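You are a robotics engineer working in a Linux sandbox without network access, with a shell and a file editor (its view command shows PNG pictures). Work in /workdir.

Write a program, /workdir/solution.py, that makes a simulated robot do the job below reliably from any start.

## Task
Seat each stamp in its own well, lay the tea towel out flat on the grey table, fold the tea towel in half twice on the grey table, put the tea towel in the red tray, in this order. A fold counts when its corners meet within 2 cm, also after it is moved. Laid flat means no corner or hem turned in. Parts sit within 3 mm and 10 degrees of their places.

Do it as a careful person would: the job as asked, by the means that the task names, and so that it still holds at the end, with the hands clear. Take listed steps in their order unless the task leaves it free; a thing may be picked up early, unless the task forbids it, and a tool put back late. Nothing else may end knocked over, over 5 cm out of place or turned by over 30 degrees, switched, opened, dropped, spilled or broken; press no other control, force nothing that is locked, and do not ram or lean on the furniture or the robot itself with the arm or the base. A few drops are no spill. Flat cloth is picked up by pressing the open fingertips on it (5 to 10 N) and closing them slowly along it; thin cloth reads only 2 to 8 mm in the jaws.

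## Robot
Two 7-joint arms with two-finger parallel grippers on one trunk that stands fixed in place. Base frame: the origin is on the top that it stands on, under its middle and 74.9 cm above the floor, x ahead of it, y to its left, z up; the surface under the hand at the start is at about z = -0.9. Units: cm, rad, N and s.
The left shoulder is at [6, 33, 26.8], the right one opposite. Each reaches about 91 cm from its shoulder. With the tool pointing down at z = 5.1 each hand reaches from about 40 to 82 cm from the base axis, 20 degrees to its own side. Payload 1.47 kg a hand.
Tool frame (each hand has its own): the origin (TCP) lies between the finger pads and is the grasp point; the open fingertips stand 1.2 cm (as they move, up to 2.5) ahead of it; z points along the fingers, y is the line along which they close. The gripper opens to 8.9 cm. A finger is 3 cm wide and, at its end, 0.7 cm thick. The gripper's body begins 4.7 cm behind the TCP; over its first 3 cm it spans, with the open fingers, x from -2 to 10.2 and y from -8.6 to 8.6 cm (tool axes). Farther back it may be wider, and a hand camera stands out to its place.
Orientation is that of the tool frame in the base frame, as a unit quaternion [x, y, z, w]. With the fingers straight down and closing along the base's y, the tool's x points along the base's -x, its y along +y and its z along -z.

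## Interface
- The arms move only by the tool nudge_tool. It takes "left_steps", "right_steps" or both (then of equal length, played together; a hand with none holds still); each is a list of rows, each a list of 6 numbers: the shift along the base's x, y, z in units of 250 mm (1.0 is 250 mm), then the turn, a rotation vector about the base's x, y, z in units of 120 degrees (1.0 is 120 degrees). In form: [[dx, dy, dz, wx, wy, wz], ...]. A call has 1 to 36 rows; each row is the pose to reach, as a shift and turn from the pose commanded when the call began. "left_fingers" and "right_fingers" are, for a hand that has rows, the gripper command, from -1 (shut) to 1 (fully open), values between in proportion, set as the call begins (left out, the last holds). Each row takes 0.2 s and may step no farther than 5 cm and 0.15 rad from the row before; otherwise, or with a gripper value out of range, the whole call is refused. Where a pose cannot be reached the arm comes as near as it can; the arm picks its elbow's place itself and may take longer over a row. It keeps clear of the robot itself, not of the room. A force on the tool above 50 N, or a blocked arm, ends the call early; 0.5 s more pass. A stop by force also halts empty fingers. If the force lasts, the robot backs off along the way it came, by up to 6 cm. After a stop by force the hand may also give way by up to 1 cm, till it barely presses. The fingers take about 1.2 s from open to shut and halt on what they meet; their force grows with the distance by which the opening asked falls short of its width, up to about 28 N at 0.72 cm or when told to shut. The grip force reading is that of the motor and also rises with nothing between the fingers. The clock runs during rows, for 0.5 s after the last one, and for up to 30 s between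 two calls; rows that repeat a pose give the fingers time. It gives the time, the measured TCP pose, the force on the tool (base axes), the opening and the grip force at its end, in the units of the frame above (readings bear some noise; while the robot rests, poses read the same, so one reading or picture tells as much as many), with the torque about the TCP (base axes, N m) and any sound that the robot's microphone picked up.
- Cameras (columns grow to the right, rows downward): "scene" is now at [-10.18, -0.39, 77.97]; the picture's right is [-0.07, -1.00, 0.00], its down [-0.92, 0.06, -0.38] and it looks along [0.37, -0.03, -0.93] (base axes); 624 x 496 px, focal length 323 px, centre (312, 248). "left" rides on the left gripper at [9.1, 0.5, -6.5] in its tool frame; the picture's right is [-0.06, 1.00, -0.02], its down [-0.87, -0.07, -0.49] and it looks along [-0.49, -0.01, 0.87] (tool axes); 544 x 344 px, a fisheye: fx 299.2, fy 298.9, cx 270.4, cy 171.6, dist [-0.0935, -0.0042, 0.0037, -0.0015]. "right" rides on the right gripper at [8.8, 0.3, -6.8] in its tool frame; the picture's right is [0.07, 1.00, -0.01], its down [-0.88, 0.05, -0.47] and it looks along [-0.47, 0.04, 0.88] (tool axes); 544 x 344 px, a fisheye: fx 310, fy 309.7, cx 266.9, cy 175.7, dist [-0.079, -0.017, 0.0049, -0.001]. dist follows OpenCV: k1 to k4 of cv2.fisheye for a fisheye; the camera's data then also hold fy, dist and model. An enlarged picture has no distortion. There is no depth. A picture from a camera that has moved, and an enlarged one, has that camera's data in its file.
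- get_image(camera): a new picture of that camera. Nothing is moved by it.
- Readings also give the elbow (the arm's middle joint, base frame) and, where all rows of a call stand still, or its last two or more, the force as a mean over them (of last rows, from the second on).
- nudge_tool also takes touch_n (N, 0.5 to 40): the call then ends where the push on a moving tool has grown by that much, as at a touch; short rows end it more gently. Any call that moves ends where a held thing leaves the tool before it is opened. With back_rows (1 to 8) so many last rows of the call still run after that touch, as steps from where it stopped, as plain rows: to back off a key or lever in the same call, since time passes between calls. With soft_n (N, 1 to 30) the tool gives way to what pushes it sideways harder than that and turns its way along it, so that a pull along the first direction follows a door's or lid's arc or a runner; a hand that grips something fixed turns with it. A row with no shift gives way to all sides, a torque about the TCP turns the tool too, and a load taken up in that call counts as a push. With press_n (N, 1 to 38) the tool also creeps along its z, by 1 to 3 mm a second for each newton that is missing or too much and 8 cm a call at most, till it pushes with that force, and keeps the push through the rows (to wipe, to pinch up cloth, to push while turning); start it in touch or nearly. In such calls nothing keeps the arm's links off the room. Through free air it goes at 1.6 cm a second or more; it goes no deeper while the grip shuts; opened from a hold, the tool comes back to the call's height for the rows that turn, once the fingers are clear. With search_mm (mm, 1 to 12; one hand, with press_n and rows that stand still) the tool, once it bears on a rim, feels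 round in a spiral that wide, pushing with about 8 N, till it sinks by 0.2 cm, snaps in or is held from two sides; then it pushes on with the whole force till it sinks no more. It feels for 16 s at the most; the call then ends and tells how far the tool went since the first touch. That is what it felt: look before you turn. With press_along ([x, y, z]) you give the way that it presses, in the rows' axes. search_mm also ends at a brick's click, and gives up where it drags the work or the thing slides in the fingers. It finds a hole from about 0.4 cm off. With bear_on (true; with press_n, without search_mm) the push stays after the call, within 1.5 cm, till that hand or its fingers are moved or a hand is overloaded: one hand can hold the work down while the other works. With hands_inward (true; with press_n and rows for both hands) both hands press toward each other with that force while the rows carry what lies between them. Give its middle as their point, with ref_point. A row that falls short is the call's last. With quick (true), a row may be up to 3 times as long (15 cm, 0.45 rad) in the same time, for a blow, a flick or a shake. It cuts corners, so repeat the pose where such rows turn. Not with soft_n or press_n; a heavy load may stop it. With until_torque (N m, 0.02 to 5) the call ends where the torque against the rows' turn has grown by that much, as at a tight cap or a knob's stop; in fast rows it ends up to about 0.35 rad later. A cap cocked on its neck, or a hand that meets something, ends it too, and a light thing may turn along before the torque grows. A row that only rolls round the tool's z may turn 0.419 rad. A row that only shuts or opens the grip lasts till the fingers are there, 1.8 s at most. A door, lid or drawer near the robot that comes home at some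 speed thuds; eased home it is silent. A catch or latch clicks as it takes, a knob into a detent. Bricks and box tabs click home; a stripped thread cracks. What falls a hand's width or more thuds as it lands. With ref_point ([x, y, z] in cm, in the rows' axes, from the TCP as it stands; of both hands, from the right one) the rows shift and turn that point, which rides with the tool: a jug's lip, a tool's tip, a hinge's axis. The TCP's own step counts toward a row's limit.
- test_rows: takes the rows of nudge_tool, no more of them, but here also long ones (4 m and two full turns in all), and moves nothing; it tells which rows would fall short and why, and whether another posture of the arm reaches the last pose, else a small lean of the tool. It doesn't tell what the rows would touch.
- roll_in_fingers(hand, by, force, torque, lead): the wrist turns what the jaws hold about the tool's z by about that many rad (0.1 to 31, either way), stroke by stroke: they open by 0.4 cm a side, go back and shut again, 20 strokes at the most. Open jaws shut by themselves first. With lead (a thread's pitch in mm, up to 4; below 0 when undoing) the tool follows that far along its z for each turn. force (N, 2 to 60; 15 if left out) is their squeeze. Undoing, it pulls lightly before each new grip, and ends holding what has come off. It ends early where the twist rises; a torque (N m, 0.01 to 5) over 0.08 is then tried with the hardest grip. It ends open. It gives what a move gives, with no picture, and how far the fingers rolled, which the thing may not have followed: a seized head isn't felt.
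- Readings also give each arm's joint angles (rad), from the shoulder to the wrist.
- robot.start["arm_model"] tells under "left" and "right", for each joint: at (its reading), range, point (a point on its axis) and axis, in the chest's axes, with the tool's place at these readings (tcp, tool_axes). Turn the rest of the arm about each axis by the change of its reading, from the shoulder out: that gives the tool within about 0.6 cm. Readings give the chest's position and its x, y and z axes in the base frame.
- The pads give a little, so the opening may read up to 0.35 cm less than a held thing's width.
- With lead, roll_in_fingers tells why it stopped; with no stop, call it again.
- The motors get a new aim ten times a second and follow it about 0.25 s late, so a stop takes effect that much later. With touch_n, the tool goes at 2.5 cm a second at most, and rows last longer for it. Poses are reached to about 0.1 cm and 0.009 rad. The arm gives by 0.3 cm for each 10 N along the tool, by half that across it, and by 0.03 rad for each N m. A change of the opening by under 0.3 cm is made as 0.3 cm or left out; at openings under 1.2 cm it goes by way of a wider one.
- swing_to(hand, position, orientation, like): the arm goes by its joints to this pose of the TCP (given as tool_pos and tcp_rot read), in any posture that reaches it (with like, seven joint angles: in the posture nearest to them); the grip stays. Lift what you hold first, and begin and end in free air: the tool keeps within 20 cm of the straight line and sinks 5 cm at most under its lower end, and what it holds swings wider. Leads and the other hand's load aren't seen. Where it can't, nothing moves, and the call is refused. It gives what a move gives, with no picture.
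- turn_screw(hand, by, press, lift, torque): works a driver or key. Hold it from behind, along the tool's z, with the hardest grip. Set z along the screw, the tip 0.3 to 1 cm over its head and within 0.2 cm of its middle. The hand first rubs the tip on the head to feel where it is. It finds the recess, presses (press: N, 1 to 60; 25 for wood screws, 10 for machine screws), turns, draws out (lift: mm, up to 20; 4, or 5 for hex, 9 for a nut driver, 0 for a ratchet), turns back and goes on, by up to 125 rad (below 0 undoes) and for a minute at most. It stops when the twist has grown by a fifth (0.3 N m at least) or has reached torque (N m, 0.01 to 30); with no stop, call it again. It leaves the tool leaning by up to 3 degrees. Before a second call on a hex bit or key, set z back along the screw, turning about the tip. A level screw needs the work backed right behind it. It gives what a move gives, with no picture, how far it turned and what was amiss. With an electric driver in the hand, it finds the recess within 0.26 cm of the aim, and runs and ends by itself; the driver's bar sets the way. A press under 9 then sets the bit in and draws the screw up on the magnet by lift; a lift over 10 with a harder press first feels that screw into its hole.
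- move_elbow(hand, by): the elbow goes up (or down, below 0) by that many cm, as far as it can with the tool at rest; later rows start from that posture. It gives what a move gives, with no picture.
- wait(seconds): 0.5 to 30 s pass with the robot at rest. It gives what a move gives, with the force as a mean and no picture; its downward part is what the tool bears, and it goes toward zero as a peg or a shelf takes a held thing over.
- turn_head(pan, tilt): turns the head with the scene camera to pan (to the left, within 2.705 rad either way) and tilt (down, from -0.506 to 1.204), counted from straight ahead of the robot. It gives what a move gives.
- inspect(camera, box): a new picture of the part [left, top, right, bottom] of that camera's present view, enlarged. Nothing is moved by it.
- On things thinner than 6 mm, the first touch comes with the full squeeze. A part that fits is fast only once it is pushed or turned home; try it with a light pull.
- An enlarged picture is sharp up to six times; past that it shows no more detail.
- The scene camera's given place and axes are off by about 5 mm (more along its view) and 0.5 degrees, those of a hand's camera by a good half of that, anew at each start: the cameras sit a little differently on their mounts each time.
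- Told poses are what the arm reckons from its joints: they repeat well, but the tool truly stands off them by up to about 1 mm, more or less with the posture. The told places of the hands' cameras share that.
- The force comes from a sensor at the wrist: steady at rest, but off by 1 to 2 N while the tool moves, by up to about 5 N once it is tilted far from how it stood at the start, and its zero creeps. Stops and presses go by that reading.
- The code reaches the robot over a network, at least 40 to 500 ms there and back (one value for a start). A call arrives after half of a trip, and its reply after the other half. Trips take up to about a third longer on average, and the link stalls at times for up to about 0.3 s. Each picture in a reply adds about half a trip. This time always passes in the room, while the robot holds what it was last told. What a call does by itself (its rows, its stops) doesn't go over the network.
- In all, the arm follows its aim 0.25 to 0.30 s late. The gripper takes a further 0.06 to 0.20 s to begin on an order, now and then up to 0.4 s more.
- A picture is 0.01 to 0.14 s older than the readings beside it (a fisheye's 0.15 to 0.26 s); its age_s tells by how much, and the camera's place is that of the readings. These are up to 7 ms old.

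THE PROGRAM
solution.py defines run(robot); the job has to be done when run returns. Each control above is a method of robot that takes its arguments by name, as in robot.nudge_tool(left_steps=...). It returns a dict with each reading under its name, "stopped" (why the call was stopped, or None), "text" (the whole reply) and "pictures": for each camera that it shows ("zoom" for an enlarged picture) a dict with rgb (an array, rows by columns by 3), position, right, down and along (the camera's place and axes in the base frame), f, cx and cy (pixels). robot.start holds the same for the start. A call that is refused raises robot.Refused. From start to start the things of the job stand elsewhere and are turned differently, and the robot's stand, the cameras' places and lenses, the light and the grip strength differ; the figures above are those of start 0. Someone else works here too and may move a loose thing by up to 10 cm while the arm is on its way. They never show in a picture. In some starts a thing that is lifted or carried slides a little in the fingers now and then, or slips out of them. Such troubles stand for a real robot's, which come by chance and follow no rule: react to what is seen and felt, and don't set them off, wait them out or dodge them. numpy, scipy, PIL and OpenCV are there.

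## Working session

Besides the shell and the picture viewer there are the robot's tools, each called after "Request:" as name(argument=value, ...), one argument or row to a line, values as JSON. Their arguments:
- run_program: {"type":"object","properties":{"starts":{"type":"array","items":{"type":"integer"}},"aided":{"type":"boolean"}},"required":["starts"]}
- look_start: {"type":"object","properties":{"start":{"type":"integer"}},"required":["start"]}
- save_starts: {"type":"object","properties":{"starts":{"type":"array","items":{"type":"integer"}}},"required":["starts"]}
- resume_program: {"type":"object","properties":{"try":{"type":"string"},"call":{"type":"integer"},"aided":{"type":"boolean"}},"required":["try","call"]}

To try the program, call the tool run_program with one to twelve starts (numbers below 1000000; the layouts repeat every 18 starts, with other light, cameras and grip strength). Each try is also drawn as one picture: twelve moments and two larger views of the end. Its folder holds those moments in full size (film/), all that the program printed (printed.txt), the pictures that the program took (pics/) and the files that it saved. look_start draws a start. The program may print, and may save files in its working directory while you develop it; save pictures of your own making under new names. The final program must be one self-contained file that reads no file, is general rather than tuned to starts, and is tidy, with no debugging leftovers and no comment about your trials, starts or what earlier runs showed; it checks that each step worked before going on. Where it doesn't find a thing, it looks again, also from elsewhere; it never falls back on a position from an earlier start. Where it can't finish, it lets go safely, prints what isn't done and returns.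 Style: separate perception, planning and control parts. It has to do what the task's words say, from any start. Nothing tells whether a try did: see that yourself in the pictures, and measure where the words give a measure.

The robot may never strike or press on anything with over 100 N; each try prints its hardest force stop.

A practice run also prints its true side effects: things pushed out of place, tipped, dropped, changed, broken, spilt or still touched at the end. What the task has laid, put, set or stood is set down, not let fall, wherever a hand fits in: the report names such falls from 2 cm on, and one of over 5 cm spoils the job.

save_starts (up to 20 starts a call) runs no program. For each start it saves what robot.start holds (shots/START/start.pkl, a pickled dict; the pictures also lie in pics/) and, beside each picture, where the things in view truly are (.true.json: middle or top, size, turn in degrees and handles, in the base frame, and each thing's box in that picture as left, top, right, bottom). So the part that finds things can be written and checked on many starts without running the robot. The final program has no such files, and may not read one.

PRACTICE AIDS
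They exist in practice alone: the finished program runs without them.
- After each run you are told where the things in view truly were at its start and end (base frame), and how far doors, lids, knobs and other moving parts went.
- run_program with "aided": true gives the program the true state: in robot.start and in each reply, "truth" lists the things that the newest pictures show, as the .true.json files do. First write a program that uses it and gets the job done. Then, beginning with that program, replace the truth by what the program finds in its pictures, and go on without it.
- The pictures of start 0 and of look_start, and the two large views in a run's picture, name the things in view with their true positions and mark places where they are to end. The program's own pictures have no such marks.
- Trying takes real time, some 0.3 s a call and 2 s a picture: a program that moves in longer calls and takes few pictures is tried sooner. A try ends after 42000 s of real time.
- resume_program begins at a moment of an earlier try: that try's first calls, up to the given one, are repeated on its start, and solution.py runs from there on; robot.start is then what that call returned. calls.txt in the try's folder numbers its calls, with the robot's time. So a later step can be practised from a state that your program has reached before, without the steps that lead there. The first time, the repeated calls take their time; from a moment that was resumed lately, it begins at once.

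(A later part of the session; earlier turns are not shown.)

View /workdir/out/m.png

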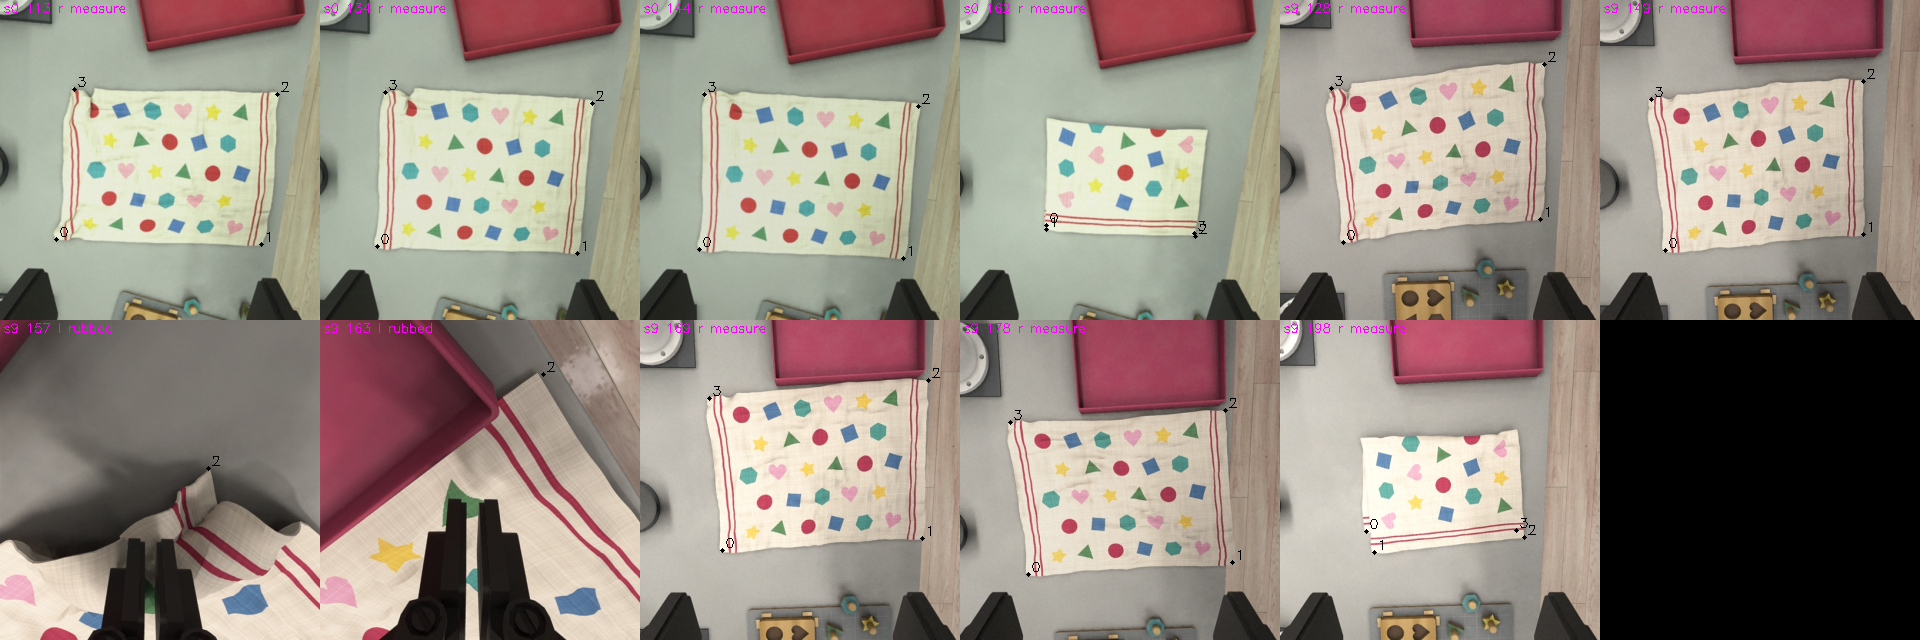

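```bash
cd /workdir && wc -l src/*.py && cat src/i_towel.py
```

```text
  313 src/a_base.py
  246 src/b_see.py
  228 src/c_stamps.py
  131 src/d_towel.py
   75 src/f_plan.py
   31 src/g_plan.py
  218 src/h_job.py
  354 src/i_towel.py
 1596 total
# ======================================================================================
# The job: the tray and the towel
# ======================================================================================

PINCH_OPENING = 4.5
CORNER_INSET = 3.15   # a corner is pinched this far in from its tip
EDGE_INSET = 2.1


class Tray:
    """Slides the tray with the left hand: out of the towel's way, to where both hands reach it, and home."""

    HAND = "left"

    def __init__(self, bench):
        self.bench, self.arms = bench, bench.arms
        self.home = None
        self.yaw = 0.0        # about where its long side points; this tells its two ends apart

    def find(self):
        """Its outline, as the hand's camera sees it."""
        self.bench.park()
        rough = find_tray(self.bench.cameras.plan("scene", self.bench.over((42, 30), 0), np.array([27, 34]), 0.2))
        for target in ([rough.centre] if rough else []) + [(42, 36), (42, 20)]:
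            target = self.bench.over(target, 0)
            self.arms.move({self.HAND: viewpoint(self.HAND, target, 46, 0.36)}, opening=FULL_OPENING)
            box = find_tray(self.bench.cameras.plan(self.HAND, target, np.array([24, 30]), 0.15))
            if box:
                box = box.lengthwise(self.yaw)
                self.yaw = box.yaw
                return box
        raise Setback("the tray was not found")

    def make_room(self, up_to):
        self.home = self.find()
        lacking = max(up_to - self.home.corners()[:, 1].min(), 0)
        self._slide(self.home, self.home.centre + (0, lacking), self.home.yaw, (0, -1))

    def present(self, centre):
        return self._slide(self.find(), centre, np.pi / 2, (0, -1))

    def put_back(self):
        return self._slide(self.find(), self.home.centre, self.home.yaw, (1, 0))

    def _slide(self, box, centre, yaw, wall):
        """Take the tray by the middle of that wall and slide it. Gives where it then stands."""
        arms, hand, over = self.arms, self.HAND, self.bench.over
        grip, twist = 0.98 * np.array(wall), -wall[0] * np.pi / 2
        for _ in range(4):
            way = [box._replace(centre=box.centre + share * (centre - box.centre), yaw=box.yaw + share * (yaw - box.yaw))
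                   for share in (0.25, 0.5, 0.75, 1.0)]
            if norm(way[-1].corners() - box.corners()).max() < 2:
                return box
            with suppress(Setback):
                arms.move({hand: [Pose(over(box.point(*grip), z), box.yaw + twist) for z in (12, 6.2)]}, opening=3.2)
                if not arms.shift([hand], -2.1 * UP, step=0.5, touch_n=5):
                    arms.stay([hand], 0)
                    self.yaw = way[1].yaw
                    arms.move({hand: [Pose(over(stop.point(*grip), 4.1), stop.yaw + twist) for stop in way]}, step=2)
            arms.stay([hand], 2.5)
            arms.shift([hand], 10 * UP)
            box = self.find()
        raise Setback("the tray does not slide")


class Towel:
    """Ways to see and to handle the towel, in a lane between the board and the tray."""

    def __init__(self, bench):
        self.bench, self.arms, self.cameras, self.over = bench, bench.arms, bench.cameras, bench.over
        self.lane = max(bench.board.corners()[:, 1].max() + TOWEL_WIDTH / 2 + 4, 0.0)
        self.edge = min(bench.table.edge(1).x_at(self.lane + side * TOWEL_WIDTH / 2) for side in (-1, 1))

    def outline(self, plan):
        allowed = (self.bench.table.depth(plan.xy) > 1) & (self.bench.board.depth(plan.xy) < 0.5)
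        mask = towel_mask(plan, allowed & ~plan.grown(tray_mask(plan), 0.45))
        if plan.area(mask) < 8:
            raise Setback("the towel is not in sight")
        return plan.outline(mask)

    def look(self, camera="scene"):
        plan = self.cameras.plan(camera, self.over((37, self.lane + 2), 0), np.array([29, 31]), 0.125)
        outline = self.outline(plan)
        return outline, find_corners(plan, outline)

    def measure(self, middle):
        """See the flat or folded towel from straight above, with the camera that was calibrated."""
        self.bench.park(["left"])
        target = self.over(middle, 0.2)
        self.arms.move({"right": viewpoint("right", target, 48, 0.36, np.pi / 2, (0, 0.36))}, opening=FULL_OPENING)
        return fit_sheet(self.outline(self.cameras.plan("right", target, np.array([27, 23]), 0.1)))

    def pair(self, middle, height, span, across=np.pi / 2, yaws=(0.0, 0.0), lean=(0.0, 0.0)):
        """Poses for both hands; across is the heading from the right to the left one, and yaws count from it."""
        return {hand: Pose(self.over(middle + SIDE[hand] * span / 2 * direction(across), height), across + yaw, lean)
                for hand, yaw in zip(HANDS, yaws)}

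    def through(self, *pairs, **options):
        return self.arms.move({hand: [pair[hand] for pair in pairs] for hand in HANDS}, **options)

    def holds(self, hand):
        return hand in self.arms.gripping and self.arms.opening(hand) > 0.04

    def check(self, hands=HANDS):
        if not all(self.holds(hand) for hand in hands):
            raise Setback("the towel is not in the fingers")

    def carry(self, *pairs, step=3.0):
        self.through(*pairs, step=step)
        self.check()

    def pinch(self, hands):
        """Press the open fingertips on the cloth, close them along it and lift. Tells whether it is held."""
        arms = self.arms
        arms.stay(hands, rows=3, press_n=10)
        arms.stay(hands, 1.25, press_n=10)
        arms.stay(hands, 0.5)
        with suppress(Setback):
            arms.shift(hands, 0.3 * UP, opening=0)
            arms.stay(hands, 0, rows=2)
            arms.shift(hands, 1.5 * UP, step=1)
        return all(self.holds(hand) for hand in hands)

    def unpinch(self, hands):
        """Open the fingers while they press, which draws the pinched ridge flat again."""
        self.arms.stay(hands, rows=2, press_n=5)
        self.arms.stay(hands, 3.0, press_n=5)
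        self.arms.stay(hands, 6.0, rows=2, press_n=5)

    def set_down(self, hand):
        """Lay what the hand holds down in the lane."""
        place = np.clip(self.arms.position(hand)[:2], (22, self.lane - 13), (self.edge - 10, self.lane + 13))
        with suppress(Setback):
            self.arms.go(hand, self.over(place, 4.0), step=3)
            self.unpinch([hand])
        self.arms.stay([hand], 6.0)
        self.arms.shift([hand], 10 * UP, step=3)

    def let_go(self):
        """Put down whatever is held and park the hands."""
        for hand in sorted(HANDS, key=self.holds):
            if self.holds(hand):
                self.set_down(hand)
            else:
                self.arms.stay([hand], PINCH_OPENING)
                self.arms.shift([hand], max(0.0, 14 - self.arms.position(hand)[2]) * UP)
            self.bench.park([hand])


class Spreading(Towel):
    """Lays the towel out flat: by the two corners of a short hem it is drawn over the table's edge."""

    def run(self):
        """Gives the flat towel's outline."""
        for _ in range(6):
            with suppress(Setback):
                self._take_short_hem()
                self._lay_down()
                return self._smooth()
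            self.let_go()
        raise Setback("the towel does not lie flat")

    def _abreast(self, x, height, span, inward, lean=0.0):
        """Both hands on either side of the lane, their cameras turned inward by that angle."""
        return self.pair(np.array([x, self.lane]), height, span, yaws=np.multiply(inward, (-1, 1)) - np.pi / 2, lean=(lean, 0.0))

    DIRECT, MOST = False, 48

    def _take_short_hem(self):
        outline, corners = self.look()
        hem = open_hem(corners)
        if hem and cv2.contourArea(outline.astype(np.float32)) > 0.65 * TOWEL_LENGTH * TOWEL_WIDTH:
            for corner in hem:
                self._take(corner.hand, corner)
            return
        first = max(corners, key=lambda corner: min(corner.score, 0.88) - 0.001 * corner.tip[0],
                    default=loose_end(outline, [], np.array([self.edge, self.lane])))
        hand, other = first.hand, OTHER[first.hand]
        self._take(hand, first)
        inward = np.array([np.pi / 2, np.pi / 2])
        if self.DIRECT:
            self.arms.go(hand, self.over(self.arms.position(hand)[:2] + (0, -3), 6), -1.3)
            self._take(other, loose_end(outline, corners, self.arms.position(hand)), np.pi)
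            self.arms.go(other, self.over(self.arms.position(other)[:2] + (6, 6), 8))
            self.arms.go(hand, self.arms.position(hand), 0.6)
            inward[0] *= -1
        else:
            self._trail(hand)
        for attempt in range(2 if first.score > 0.75 else 0):
            if not self.holds(other):
                self._take(other, loose_end(*self.look(), self.arms.position(hand)))
                inward = np.pi / 2
            self._fan_out(hand, inward)
            second = partner(self.look()[1], hand, self.arms.position(hand), 0.84 - 0.1 * attempt)
            if second:
                self._take(other, second)
                return
        raise Setback("no short hem was found")

    def _take(self, hand, corner, twist=0.0):
        """Look at the corner from close by and pinch it."""
        def pose(height):
            return Pose(self.over(corner.tip - CORNER_INSET * corner.outward, height), heading(-corner.outward) + twist)

        for _ in range(3):
            self.arms.move({hand: pose(13)}, opening=PINCH_OPENING)
            plan = self.cameras.plan(hand, self.over(corner.tip, 0.1), 10, 0.08)
            corner = seen_again(corner, plan, self.outline(plan))
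            if corner is None:
                raise Setback("the corner has moved")
            self.arms.move({hand: pose(3.1)}, step=3)
            if self.pinch([hand]):
                return
        raise Setback("the towel cannot be pinched")

    def _trail(self, hand):
        """Let the towel hang from its corner and trail it along the lane."""
        side = SIDE[hand]
        self.arms.move({hand: [Pose(self.over((26, self.lane), 25)),
                               Pose(self.over((18, self.lane - 4 * side), 55), -2.0 * side)]}, step=4)
        self.arms.stay([hand], rows=3)
        self.check([hand])
        self.arms.go(hand, self.over((58, self.lane + 12 * side), 22), -2.2 * side, step=3)
        self.check([hand])

    def _fan_out(self, hand, inward):
        """Stretch the towel between the hands and drag it broadside on, so that its free corners trail."""
        span = self._stretch(36, 35, inward, self.MOST, -0.2) - 1.5
        self.carry(self._abreast(25, 35, span, inward, -0.5), step=2)
        self.arms.stay(HANDS, rows=3)
        self.carry(self._abreast(36, 23, span, inward, -0.3), self._abreast(self.edge - 3, 11, span, inward), step=2.5)
        self.set_down(OTHER[hand])
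        self.bench.park([OTHER[hand]])
        self.arms.go(hand, self.arms.position(hand), 0.0)

    def _stretch(self, x, height, inward, most, lean=0.0):
        """Raise both hands, swing them round to the sides of the lane and draw the towel taut. Gives their span."""
        self.arms.move({hand: Pose(self.over(self.arms.position(hand), 16)) for hand in HANDS}, step=3.5)
        left, right = (self.arms.position(hand)[:2] for hand in HANDS)
        span, middle = max(norm(left - right), 14 + 13 * np.sin(np.min(inward))), ((left + right) / 2 + (x + 8, self.lane)) / 2
        across = np.pi / 2 + wrap(heading(left - right) - np.pi / 2) / 2
        halfway = self.pair(middle, (16 + height) / 2, span, across, np.multiply(inward, (-1, 1)) - np.pi / 2)
        self.carry(halfway, self._abreast(x, height, span, inward, lean), step=3.5)
        self.through(self._abreast(x, height, max(most, span), inward, lean), step=0.3, touch_n=2.5)
        self.check()
        return self.arms.span()

    def _lay_down(self):
        def hold(x, height, lean=0.0):
            return self._abreast(x, height, span, np.pi / 4, lean)

        span = self._stretch(46, 45, 0.6, TOWEL_WIDTH + 1) - 0.7
        if not TOWEL_WIDTH - 12 < span < TOWEL_WIDTH - 1:
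            raise Setback("this is not a short hem")
        end = self.edge - TOWEL_LENGTH + 1.5
        self.carry(hold(self.edge + 1, 44, 0.3), hold(self.edge + 1, 38, 0.3), step=2)
        self.carry(hold(end + 13, 11), hold(end - 1.5, 6), hold(end + 0.5, 3.2), step=2.2)
        self.unpinch(HANDS)
        self.arms.shift(HANDS, np.array([-2.0, 0, 0]), step=0.5, press_n=4)
        self.arms.shift(HANDS, 6 * UP, step=3)
        self.through(self._abreast(34, 20, 34, 0.0))

    def _smooth(self):
        """Stroke the wrinkles out, pull the towel square, and see that nothing is turned in."""
        sheet = self.measure((self.edge - TOWEL_LENGTH / 2 - 3.5, self.lane))
        if np.abs(sheet.size / (TOWEL_LENGTH, TOWEL_WIDTH) - 1).max() > 0.15:
            raise Setback("the towel did not open")
        for ahead in (0.86, 0.3, -0.3, -0.86):
            self._pull(sheet.point(ahead, 0.88), sheet.point(ahead, -0.88), 1.3)
        for attempt in range(4):
            self.through(self._abreast(36, 16, 36, 0.0))
            sheet = self.measure(sheet.point(0, 0))
            if abs(sheet.skew) < 0.9 or attempt == 3:
                break
            ahead = -0.88 * np.sign(sheet.skew)
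            self._pull(sheet.point(ahead, 0.86), sheet.point(-ahead, -0.86), 0.3 + 0.3 * abs(sheet.skew))
        if sheet.gaps.max() > 3 or sheet.dent > 2:
            raise Setback("a corner or a hem is turned in")
        return sheet

    def _rub(self, hand, start, shift):
        """Press the fingertips on the towel and slide them."""
        arms = self.arms
        arms.move({hand: [Pose(self.over(start, z), wrap(heading(shift), np.pi)) for z in (7, 3.0)]}, step=3.5, opening=0.5)
        arms.stay([hand], rows=2, press_n=4)
        arms.shift([hand], at(shift, 0), step=0.7, press_n=4)
        arms.shift([hand], 4 * UP)

    def _pull(self, left, right, by):
        """Press the fingertips on two points of the towel and slide them apart."""
        arms, points = self.arms, dict(zip(HANDS, (left, right)))
        arms.move({hand: [Pose(self.over(points[hand], z), -0.3 * SIDE[hand]) for z in (6.5, 3.0)] for hand in HANDS},
                  step=3.5, opening=1.5)
        arms.stay(HANDS, rows=2, press_n=4)
        arms.move({hand: arms.shifted(hand, at(SIDE[hand] * by * unit(left - right), 0)) for hand in HANDS},
                  step=0.4, press_n=4)
        arms.shift(HANDS, 4 * UP)


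class Folding(Towel):
    """Folds the towel: it is lifted by both ends of the fold's line and laid down with its halves together."""

    def first_fold(self, flat):
        middle, across = mirror_line(flat.corners[[1, 2]], flat.corners[[0, 3]])
        span = flat.size[1] - 2 * EDGE_INSET
        self._pinch_line(middle, span, across, (0.0, 0.0), 3.1)
        self.carry(self.pair(middle, 26, span, across), self.pair(np.array([38, self.lane - 16]), 26, span, 0.0))
        self.arms.stay(HANDS, rows=3)
        way = ((-14, 22.5), (-5, 18), (10, 4.5), (11.5, 3.3))
        self.carry(*[self.pair(np.array([38, self.lane + y]), z, span, 0.0) for y, z in way], step=2)
        self.arms.stay(HANDS, 3.0)
        self.arms.shift(HANDS, np.array([0, 3.0, 0]), step=1)
        self.arms.shift(HANDS, 9 * UP)
        return self.measure((38, self.lane + 3))

    def second_fold(self, half):
        middle, across = mirror_line(half.corners[[1, 2]], half.corners[[0, 3]])
        span, back_to_back = 17.0, (0.0, -np.pi)
        middle = middle + (0.3, 0.0)
        self._pinch_line(middle, span, across, back_to_back, 3.3)
        start = np.array([50, self.lane - 6])
        self.carry(self.pair(middle, 20, span, across, back_to_back), self.pair(start, 20, span, yaws=back_to_back))
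        way = ((2, 17), (9, 13.5), (19, 4.8), (20.5, 3.6))
        self.carry(*[self.pair(start - (x, 0), z, span, yaws=back_to_back) for x, z in way], step=2)
        self.arms.stay(HANDS, 2.5)
        self.arms.shift(HANDS, 9 * UP, step=2)
        return self.measure(start - (14, 0))

    def _pinch_line(self, middle, span, across, yaws, height):
        self.through(self.pair(middle, 14, span + 6, across, yaws), opening=PINCH_OPENING)
        self.through(*[self.pair(middle, z, span, across, yaws) for z in (6, height)], step=3)
        self.pinch(HANDS)
        self.check()

    def put_in(self, tray, packet):
        """Take the packet by its standing fold and lay it into the tray, which stands crosswise."""
        def over_tray(x, z):
            return self.pair(tray.centre + turned((0, end - x), tray.yaw), z, 17.0, tray.yaw, back_to_back)

        back_to_back = (0.0, -np.pi)
        across = heading(packet.corners[1] - packet.corners[2])
        grip = packet.point(-1, 0) + 1.3 * direction(across - np.pi / 2)
        self.through(self.pair(grip, 14, 23, across, back_to_back), opening=PINCH_OPENING)
        self.through(*[self.pair(grip, z, 17, across, back_to_back) for z in (8, 3.7)], step=3)
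        self.arms.stay(HANDS, 0)
        self.check()
        end = min(7.3, tray.size[1] / 2 - 3.6)
        self.carry(*[self.pair(grip + (x, 0), z, 17, across, back_to_back) for x, z in ((4, 12), (12, 22))], over_tray(15.5, 22))
        self.carry(*[over_tray(x, z) for x, z in ((14, 17.4), (8.5, 13.9), (1.5, 5.2), (0, 4.0))], step=2)
        self.arms.stay(HANDS, 2.3)
        self.arms.shift(HANDS, 9 * UP, step=2)
        self.bench.park()
```

```bash
cd /workdir && cat src/d_towel.py src/g_plan.py
```

```text
# ======================================================================================
# Perception: the towel
# ======================================================================================

TOWEL_LENGTH, TOWEL_WIDTH = 42.5, 31.0


def towel_mask(plan, allowed):
    """The cream cloth with its coloured print, told from the grey by tint and brightness."""
    allowed = allowed & plan.seen
    cream = plan.opened(allowed & (plan.yellow > 0.04) & (plan.yellow < 0.25) & (np.abs(plan.red) < 0.1), 0.4)
    if not cream.any():
        return cream
    tint = np.hypot(np.where(plan.yellow > 0, plan.yellow, 0.4 * plan.yellow), 0.6 * plan.red)
    bright = np.log(plan.rgb.mean(-1) + 4)
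    bare = plan.closed(allowed & (tint < 0.025) & (plan.light < 248), plan.cell) & ~plan.grown(cream, 2.5)

    def spread(image):
        small = cv2.resize(image.astype(np.float32), None, fx=plan.cell, fy=plan.cell, interpolation=cv2.INTER_AREA)
        return cv2.GaussianBlur(small, (0, 0), 5)

    usual = bright[bare].mean() if bare.any() else bright.max()
    ground = cv2.resize((spread(bright * bare) + 1e-4 * usual) / (spread(bare) + 1e-4), bright.shape[::-1])
    score = tint / 0.045 + np.clip((bright - ground - 0.04) / 0.12, -0.3, 0.75) + 0.5 * (plan.light > 250)
    mask = plan.closed(plan.opened(allowed & (score > 1), plan.cell), 0.25)
    return ndi.binary_fill_holes(largest(mask, cream))


class Corner(namedtuple("Corner", "tip short long score")):
    """A point of the towel's outline, the ways along its two hems, and how true a corner it is."""

    @property
    def outward(self):
        return -unit(self.short + self.long)

    @property
    def hand(self):
        """The hand on whose side it lies once its short hem is the one nearest to the robot."""
        return "left" if cross(self.short, self.long) > 0 else "right"


def stripe_score(plan, tip, short, long):
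    """Likeness (up to 1) to the two red stripes that run beside a short hem."""
    depth, along = np.arange(0.4, 4.4, 0.1), np.arange(0.4, 2.5, 0.3)[:, None]
    red = np.clip(plan.sample(plan.red, tip + short * along[..., None] + long * depth[:, None]), 0, 0.6)
    red, best = red - red.mean(), 0.0
    for shift in np.arange(-0.4, 0.41, 0.1):
        for scale in (0.85, 0.93, 1.0):
            for slope in (-0.2, -0.1, 0.0, 0.1, 0.2):
                x = (depth - shift - slope * (along - 0.8)) / scale
                model = np.exp(-((x - 1.95) / 0.27) ** 2) + np.exp(-((x - 3.12) / 0.27) ** 2)
                best = max(best, (model * red).mean() / model.std() / (red.std() + 0.01))
    return best


def find_corners(plan, outline):
    ahead, behind = np.roll(outline, -30, 0) - outline, np.roll(outline, 30, 0) - outline
    angle = np.arctan2(cross(ahead, behind), (ahead * behind).sum(1)) % (2 * np.pi)
    angle = ndi.uniform_filter1d(angle, 11, mode="wrap")
    corners = []
    for i in np.flatnonzero((angle == ndi.minimum_filter1d(angle, 41, mode="wrap")) & (angle < 2.35)):
        tip, hems = outline[i], []
        for way in (1, -1):
            points = outline[(i + way * np.arange(11, 42)) % len(outline)]
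            middle = points.mean(0)
            along = np.linalg.svd(points - middle)[2][0]
            hems.append((middle, along * np.sign(along @ (middle - tip))))
        sharp = meeting(*hems, tip)
        tip = sharp if norm(sharp - tip) < 2 else tip
        either = [Corner(tip, a, b, stripe_score(plan, tip, a, b)) for (_, a), (_, b) in (hems, hems[::-1])]
        corners.append(max(either, key=lambda c: c.score))
    return corners


def seen_again(corner, plan, outline):
    """The corner as a closer picture shows it, or None if the towel is no longer there."""
    near = [seen for seen in find_corners(plan, outline)
            if norm(seen.tip - corner.tip) < 3.5 and seen.outward @ corner.outward > 0.6]
    if near:
        return max(near, key=lambda seen: seen.score - 0.1 * norm(seen.tip - corner.tip))
    nearest = outline[norm(outline - corner.tip).argmin()]
    return corner._replace(tip=nearest) if norm(nearest - corner.tip) < 2.5 else None


class Sheet(namedtuple("Sheet", "corners gaps dent")):
    """The towel lying flat or folded.

    corners are where its straightened edges meet: far left, near left, near right, far right.
    gaps tell how far the cloth stays short of each, dent how far an edge strays from its line.
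    """

    def point(self, ahead, left):
        """The point at those fractions (-1 to 1) of the way from the middle to the edges."""
        weights = [(1 + ahead * a) * (1 + left * b) / 4 for a, b in ((1, 1), (-1, 1), (-1, -1), (1, -1))]
        return weights @ self.corners

    @property
    def sides(self):
        """The lengths of the left, near, right and far edge."""
        return norm(self.corners - np.roll(self.corners, -1, 0))

    @property
    def size(self):
        return self.sides.reshape(2, 2).mean(0)

    @property
    def skew(self):
        """By how much the diagonal from the far left corner is the longer one."""
        return norm(self.corners[0] - self.corners[2]) - norm(self.corners[1] - self.corners[3])


def fit_sheet(outline):
    corners = Box.around(outline).corners()
    for _ in range(2):
        marks = [norm(outline - corner).argmin() for corner in corners]
        lines, dent = [], 0.0
        for first, last in zip(marks, np.roll(marks, -1)):
            points = outline[(first + np.int32(np.linspace(0.1, 0.9, 100) * ((last - first) % len(outline)))) % len(outline)]
            along, middle = cv2.fitLine(points.astype(np.float32), cv2.DIST_HUBER, 0.3, 0.01, 0.001).reshape(2, 2)
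            lines.append((middle, along))
            dent = max(dent, np.abs(cross(points - middle, along)).max())
        corners = np.array([meeting(lines[i - 1], lines[i], corners[i]) for i in range(4)])
    return Sheet(corners, norm(outline - corners[:, None]).min(1), dent)


def meeting(one, other, otherwise):
    """Where two lines, each a point and a direction, cross if they do so clearly."""
    (p, u), (q, v) = one, other
    return p + u * cross(q - p, v) / cross(u, v) if abs(cross(u, v)) > 0.3 else otherwise


def open_hem(corners):
    """The two corners of a short hem that lies open and faces the robot, or None."""
    true = [corner for corner in corners if corner.score > 0.7 and corner.long[0] > 0.3]
    hems = [(a, b) for a in true for b in true
            if (a.hand, b.hand) == HANDS and 20 < (b.tip - a.tip) @ a.short and norm(b.tip - a.tip) < TOWEL_WIDTH + 3]
    return max(hems, key=lambda hem: hem[0].score + hem[1].score, default=None)


def loose_end(outline, corners, held):
    """The end of the trailing towel that lies farthest from the hand that holds it."""
    tip = outline[norm(outline - held[:2]).argmax()]
    true = [corner for corner in corners if corner.score > 0.8 and norm(corner.tip - tip) < 5]
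    inward = unit(outline[norm(outline - tip) < 6].mean(0) - tip)
    return max(true, key=lambda corner: corner.score, default=Corner(tip, turned(inward, 0.7), turned(inward, -0.7), 0.0))


def partner(corners, hand, held, least):
    """The free corner that shares its short hem with the one in the hand, or None."""
    fitting = [corner for corner in corners if corner.score > least and 15 < norm(held[:2] - corner.tip) < TOWEL_WIDTH
               and unit(held[:2] - corner.tip) @ corner.short > 0.6]
    return max(fitting, key=lambda corner: corner.score + 0.2 * (corner.hand != hand), default=None)


def mirror_line(these, those):
    """The middle and the heading of the fold that brings these corners nearest to those, on its right."""
    middle = (these.mean(0) + those.mean(0)) / 2
    product = (((these - middle) @ (1, 1j)) * ((those - middle) @ (1, 1j))).sum()
    rough = heading(those.mean(0) - these.mean(0)) + np.pi / 2
    return middle, rough + wrap(np.angle(product) / 2 - rough, np.pi)
```

```bash
cd /workdir && cat src/a_base.py
```

```text
"""Seat the stamps, then lay out, fold twice and put away the tea towel.

Units are cm, rad and N in the robot's base frame. The file has four parts: geometry and
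control, perception, planning, and the steps of the job.
"""
from collections import namedtuple
from contextlib import suppress
from copy import copy

import cv2
import numpy as np
from scipy import ndimage as ndi
from scipy.optimize import least_squares, linear_sum_assignment
from scipy.spatial.transform import Rotation

HANDS = ("left", "right")
SIDE = {"left": 1, "right": -1}
OTHER = {"left": "right", "right": "left"}
SHOULDER = {"left": np.array([6.0, 33.0]), "right": np.array([6.0, -33.0])}
FULL_OPENING = 8.9
TIP = 2.55            # the nearly shut fingertips stand this far ahead of the TCP
ELBOW_RADIUS = 5.5
ELBOW_LIMIT = 3.13    # folded farther, the arm swings its elbow out by itself
UP = np.array([0.0, 0.0, 1.0])
# Balls that cover a hand with its camera: x, y, z in the tool frame, and the radius.
HAND_BALLS = np.array([[9, 0, -7, 3.5], [0, 3.5, -8, 4.5], [0, -3.5, -8, 4.5], [0, 0, -16, 5.5], [0, 0, -25, 5.5]])


class Setback(Exception):
    """A step did not work out; the caller looks again and retries or gives up."""


# ======================================================================================
# Geometry
# ======================================================================================

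def wrap(angle, period=2 * np.pi):
    return (angle + period / 2) % period - period / 2


def norm(v):
    return np.linalg.norm(v, axis=-1)


def unit(v):
    v = np.asarray(v, float)
    return v / np.maximum(norm(v), 1e-9)[..., None]


def cross(a, b):
    return a[..., 0] * b[..., 1] - a[..., 1] * b[..., 0]


def heading(v):
    return np.arctan2(v[1], v[0])


def direction(angle):
    return np.stack([np.cos(angle), np.sin(angle)], -1)


def turned(v, angle):
    c, s = np.cos(angle), np.sin(angle)
    return np.asarray(v, float) @ np.array([[c, s], [-s, c]])


def at(p, z):
    """The point or points p at the height z."""
    p = np.asarray(p, float)[..., :2]
    return np.concatenate([p, np.full(p.shape[:-1] + (1,), z)], -1)


def leaning(lean):
    """The rotation that swings a downward axis toward the level vector lean, by its length."""
    return Rotation.from_rotvec([lean[1], -lean[0], 0.0]).as_matrix()


def tool_axes(yaw, lean=(0.0, 0.0)):
    """Fingers down, the camera's side toward yaw, and then leant."""
    c, s = np.cos(yaw), np.sin(yaw)
    return leaning(lean) @ np.array([[c, s, 0.0], [s, -c, 0.0], [0.0, 0.0, -1.0]])


def yaw_and_lean(axes):
    z = axes[:, 2]
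    lean = unit(z[:2]) * np.arctan2(norm(z[:2]), -z[2])
    return heading(leaning(-lean) @ axes[:, 0]), lean


def azimuth(hand, p):
    return heading(np.asarray(p[:2]) - SHOULDER[hand])


def reach_lean(hand, p):
    """The lean that keeps the arm off its own base when near, and off its full length when far."""
    out = p[..., :2] - SHOULDER[hand]
    nearest = np.interp(p[..., 2], (5, 17), (24, 30))
    farthest = 7.6 + np.sqrt(62.5 ** 2 - np.minimum(p[..., 2] - 2, 58) ** 2)
    return unit(out) * (norm(out) - np.clip(norm(out), nearest, farthest))[..., None] / 24


class Line(namedtuple("Line", "point normal")):
    """A line on the table, with the side that counts as positive."""

    def distance(self, points):
        return (np.asarray(points)[..., :2] - self.point) @ self.normal

    def x_at(self, y):
        return self.point[0] - (y - self.point[1]) * self.normal[1] / self.normal[0]


# ======================================================================================
# Control
# ======================================================================================

Pose = namedtuple("Pose", "position yaw lean", defaults=(None, (0.0, 0.0)))


def exact_pose(hand, position, axes):
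    """The pose that gives the tool just these axes, whatever lean its reach would add."""
    yaw, lean = yaw_and_lean(axes)
    return Pose(position, yaw, lean - reach_lean(hand, position))


class Linkage:
    """One arm's joints, to foresee where its elbow goes."""

    def __init__(self, model, chest):
        self.model = {key: np.array(model[key], float) for key in ("at", "point", "axis", "tcp", "tool_axes")}
        self.chest = np.array(chest, float)

    def _pose(self, joints):
        """The tool's position and axes, the Jacobian (m and rad) and the elbow."""
        model, turn, origin, points, axes = self.model, np.eye(3), self.chest, [], []
        turns = Rotation.from_rotvec(model["axis"] * (joints - model["at"])[:, None]).as_matrix()
        for point, axis, own in zip(model["point"], model["axis"], turns):
            points.append(origin + turn @ point)
            axes.append(turn @ axis)
            origin, turn = origin + turn @ (point - own @ point), turn @ own
        tcp = origin + turn @ model["tcp"]
        jacobian = np.c_[np.cross(axes, tcp - np.array(points)) / 100, axes].T
        return tcp, turn @ model["tool_axes"].T, jacobian, points[3]

    def follow(self, joints, rows, free=1.0):
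        """The joints and the elbow at each row, as the free joints make the least moves."""
        postures, elbows = [], []
        for position, axes in rows:
            for share in (0.5, 1.0, 1.0):
                tcp, now, jacobian, elbow = self._pose(joints)
                jacobian = jacobian * free
                error = np.r_[(position - tcp) / 100, Rotation.from_matrix(axes @ now.T).as_rotvec()]
                move = jacobian.T @ np.linalg.solve(jacobian @ jacobian.T + 1e-4 * np.eye(6), error)
                joints = joints + share * move / max(1.0, norm(move) / 0.6)
            postures.append(joints)
            elbows.append(elbow)
        return np.array(postures), np.array(elbows)

    def swivelled(self, joints, row, twist):
        """The posture for the same pose of the tool in which the third joint reads twist."""
        q = joints
        guess = np.array([q[0] + q[2] - twist, q[1] * np.cos(q[2]), twist, q[3], 0.0, q[5], q[6] + q[4] * np.cos(q[5])])
        return self.follow(guess, [row] * 3, np.arange(7) != 2)[0][-1]


class Arms:
    """Moves the hands through lists of poses and keeps the newest readings."""

    def __init__(self, robot):
        self.robot = robot
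        self.readings = robot.start
        self.linkages = {hand: Linkage(robot.start["arm_model"][hand], robot.start["chest position"])
                         for hand in HANDS}
        self.wall = None      # the line behind the robot that the elbows keep clear of
        self.gripping = set()

    def call(self, name, **arguments):
        try:
            reply = getattr(self.robot, name)(**arguments)
        except self.robot.Refused as refusal:
            raise Setback(str(refusal)) from refusal
        if "left_tool_pos" in reply:
            self.readings = reply
        return reply

    def position(self, hand):
        return np.array(self.readings[hand + "_tool_pos"], float)

    def axes(self, hand):
        return Rotation.from_quat(self.readings[hand + "_tcp_rot"]).as_matrix()

    def yaw(self, hand):
        return yaw_and_lean(self.axes(hand))[0]

    def joints(self, hand):
        return np.array(self.readings[hand + "_joint angles"], float)

    def opening(self, hand):
        return self.readings[hand + "_grip_width"]

    def squeeze(self, hand):
        return self.readings[hand + "_grasp_force"]

    def force(self, hand):
        return np.array(self.readings[hand + "_wrist_force"], float)

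    def span(self):
        return norm(self.position("left") - self.position("right"))

    def _state(self, hand):
        """Position, lean and yaw in one vector; the yaw counts the turns of the wrist."""
        p = self.position(hand)
        yaw, lean = yaw_and_lean(self.axes(hand))
        wound = azimuth(hand, p) + SIDE[hand] * self.joints(hand)[6]
        return np.r_[p, lean - reach_lean(hand, p), wound + wrap(yaw - wound)]

    def _rows(self, routes, step):
        """Cut routes into short rows; the hands pass their poses at the same time."""
        rows = {hand: [self._state(hand)] for hand in routes}
        for poses in zip(*routes.values()):
            legs, effort, shares = {}, np.full(40, 1e-6), np.linspace(0, 1, 41)
            for hand, pose in zip(routes, poses):
                last, ahead = rows[hand][-1], azimuth(hand, pose.position)
                yaw = last[5] if pose.yaw is None else ahead + wrap(pose.yaw - ahead)
                legs[hand] = np.r_[pose.position, pose.lean, yaw] - last
                fine = last + np.outer(shares, legs[hand])
                fine[:, 3:5] += reach_lean(hand, fine)
                steps = np.diff(fine, axis=0)
                effort = np.max([effort, norm(steps[:, :3]) / step, norm(steps[:, 3:]) / 0.13], 0)
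            effort = np.r_[0, np.cumsum(effort)]
            shares = np.interp(np.linspace(0, effort[-1], 2 + int(effort[-1]))[1:], effort, shares)
            for hand, leg in legs.items():
                rows[hand] += list(rows[hand][-1] + np.outer(shares, leg))
        return {hand: [(r[:3], tool_axes(r[5], r[3:5] + reach_lean(hand, r))) for r in rows[hand]] for hand in rows}

    def _mind_elbow(self, hand, rows):
        """Change the arm's posture first if it has drifted or would bring the elbow near the wall."""
        linkage, joints = self.linkages[hand], self.joints(hand)
        enough = min(ELBOW_RADIUS + 3, self.wall.distance(self.readings[hand + "_elbow"]) - 0.7)

        def room(start):
            postures, elbows = linkage.follow(start, rows[1:])
            if postures[:, 3].max() > max(ELBOW_LIMIT, joints[3] + 0.01):
                return 0.0
            return min(self.wall.distance(elbows).min(), ELBOW_RADIUS + 3)

        present = room(joints)
        drifted = abs(joints[2]) > 0.7 and hand not in self.gripping and self.position(hand)[2] > 10
        if present >= enough and not drifted:
            return
        postures = [linkage.swivelled(joints, rows[0], twist) for twist in (0.0, -0.5, 0.5)]
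        rooms = [room(posture) for posture in postures]
        if max(rooms + [present]) < min(enough, ELBOW_RADIUS + 1.5):
            raise Setback(f"the {hand} elbow has no room")
        if max(rooms) >= present + (0.0 if drifted else 0.5):
            self.call("swing_to", hand=hand, position=self.position(hand).tolist(),
                      orientation=list(self.readings[hand + "_tcp_rot"]), like=postures[np.argmax(rooms)].tolist())

    def _mind_hands(self, rows):
        """Refuse rows that bring the two hands together."""
        left, right = (np.array([p + HAND_BALLS[:, :3] @ axes.T
                                 for p, axes in rows.get(hand, [(self.position(hand), self.axes(hand))])])
                       for hand in HANDS)
        gaps = (norm(left[:, :, None] - right[:, None]) - HAND_BALLS[:, 3:] - HAND_BALLS[:, 3]).min((1, 2))
        if gaps.min() < min(1.5, gaps[0] - 0.2):
            raise Setback("the hands would meet")

    def move(self, routes, step=4.5, opening=None, **options):
        """Take each hand through its pose or poses. Tells whether a touch ended the move."""
        routes = {hand: [r] if isinstance(r, Pose) else r for hand, r in routes.items()}
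        rows = self._rows(routes, step)
        self._mind_hands(rows)
        for hand in rows if self.wall else ():
            self._mind_elbow(hand, rows[hand])
        while any(len(r) > 1 for r in rows.values()):
            steps = {hand: np.array([np.r_[(p - r[0][0]) / 25,
                                           Rotation.from_matrix(m @ r[0][1].T).as_rotvec() / np.radians(120)]
                                     for p, m in r[1:37]]) for hand, r in rows.items()}
            count = min(np.argmax(np.r_[norm(s[:, 3:]) > 0.98, True]) for s in steps.values())
            stopped = self._nudge({hand: s[:count] for hand, s in steps.items()}, opening, options)
            if not stopped:
                rows = {hand: r[count:] for hand, r in rows.items()}
            elif "left the tool" in stopped and not self.gripping & set(routes):
                return self.move(routes, step, opening, **options)
            elif "touch_n" in options and "left the tool" not in stopped and "blocked" not in stopped:
                return True
            else:
                raise Setback(stopped)
        return False

    def go(self, hand, position, yaw=None, lean=(0.0, 0.0), **options):
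        return self.move({hand: Pose(position, yaw, lean)}, **options)

    def shifted(self, hand, offset):
        """The hand's present pose, moved by an offset."""
        state = self._state(hand)
        return Pose(state[:3] + offset, None, state[3:5])

    def shift(self, hands, offset, **options):
        return self.move({hand: self.shifted(hand, offset) for hand in hands}, **options)

    def stay(self, hands, opening=None, rows=1, **options):
        """Keep the hands where they are, while the fingers move or the tools press."""
        self._nudge({hand: np.zeros((rows, 6)) for hand in hands}, opening, options)

    def _nudge(self, steps, opening, options):
        arguments = {hand + "_steps": s.tolist() for hand, s in steps.items()}
        if opening is not None:
            command = float(np.clip(2 * opening / FULL_OPENING - 1, -1, 1))
            arguments.update({hand + "_fingers": command for hand in steps})
            self.gripping = self.gripping | set(steps) if opening == 0 else self.gripping - set(steps)
        return self.call("nudge_tool", **arguments, **options)["stopped"]
```

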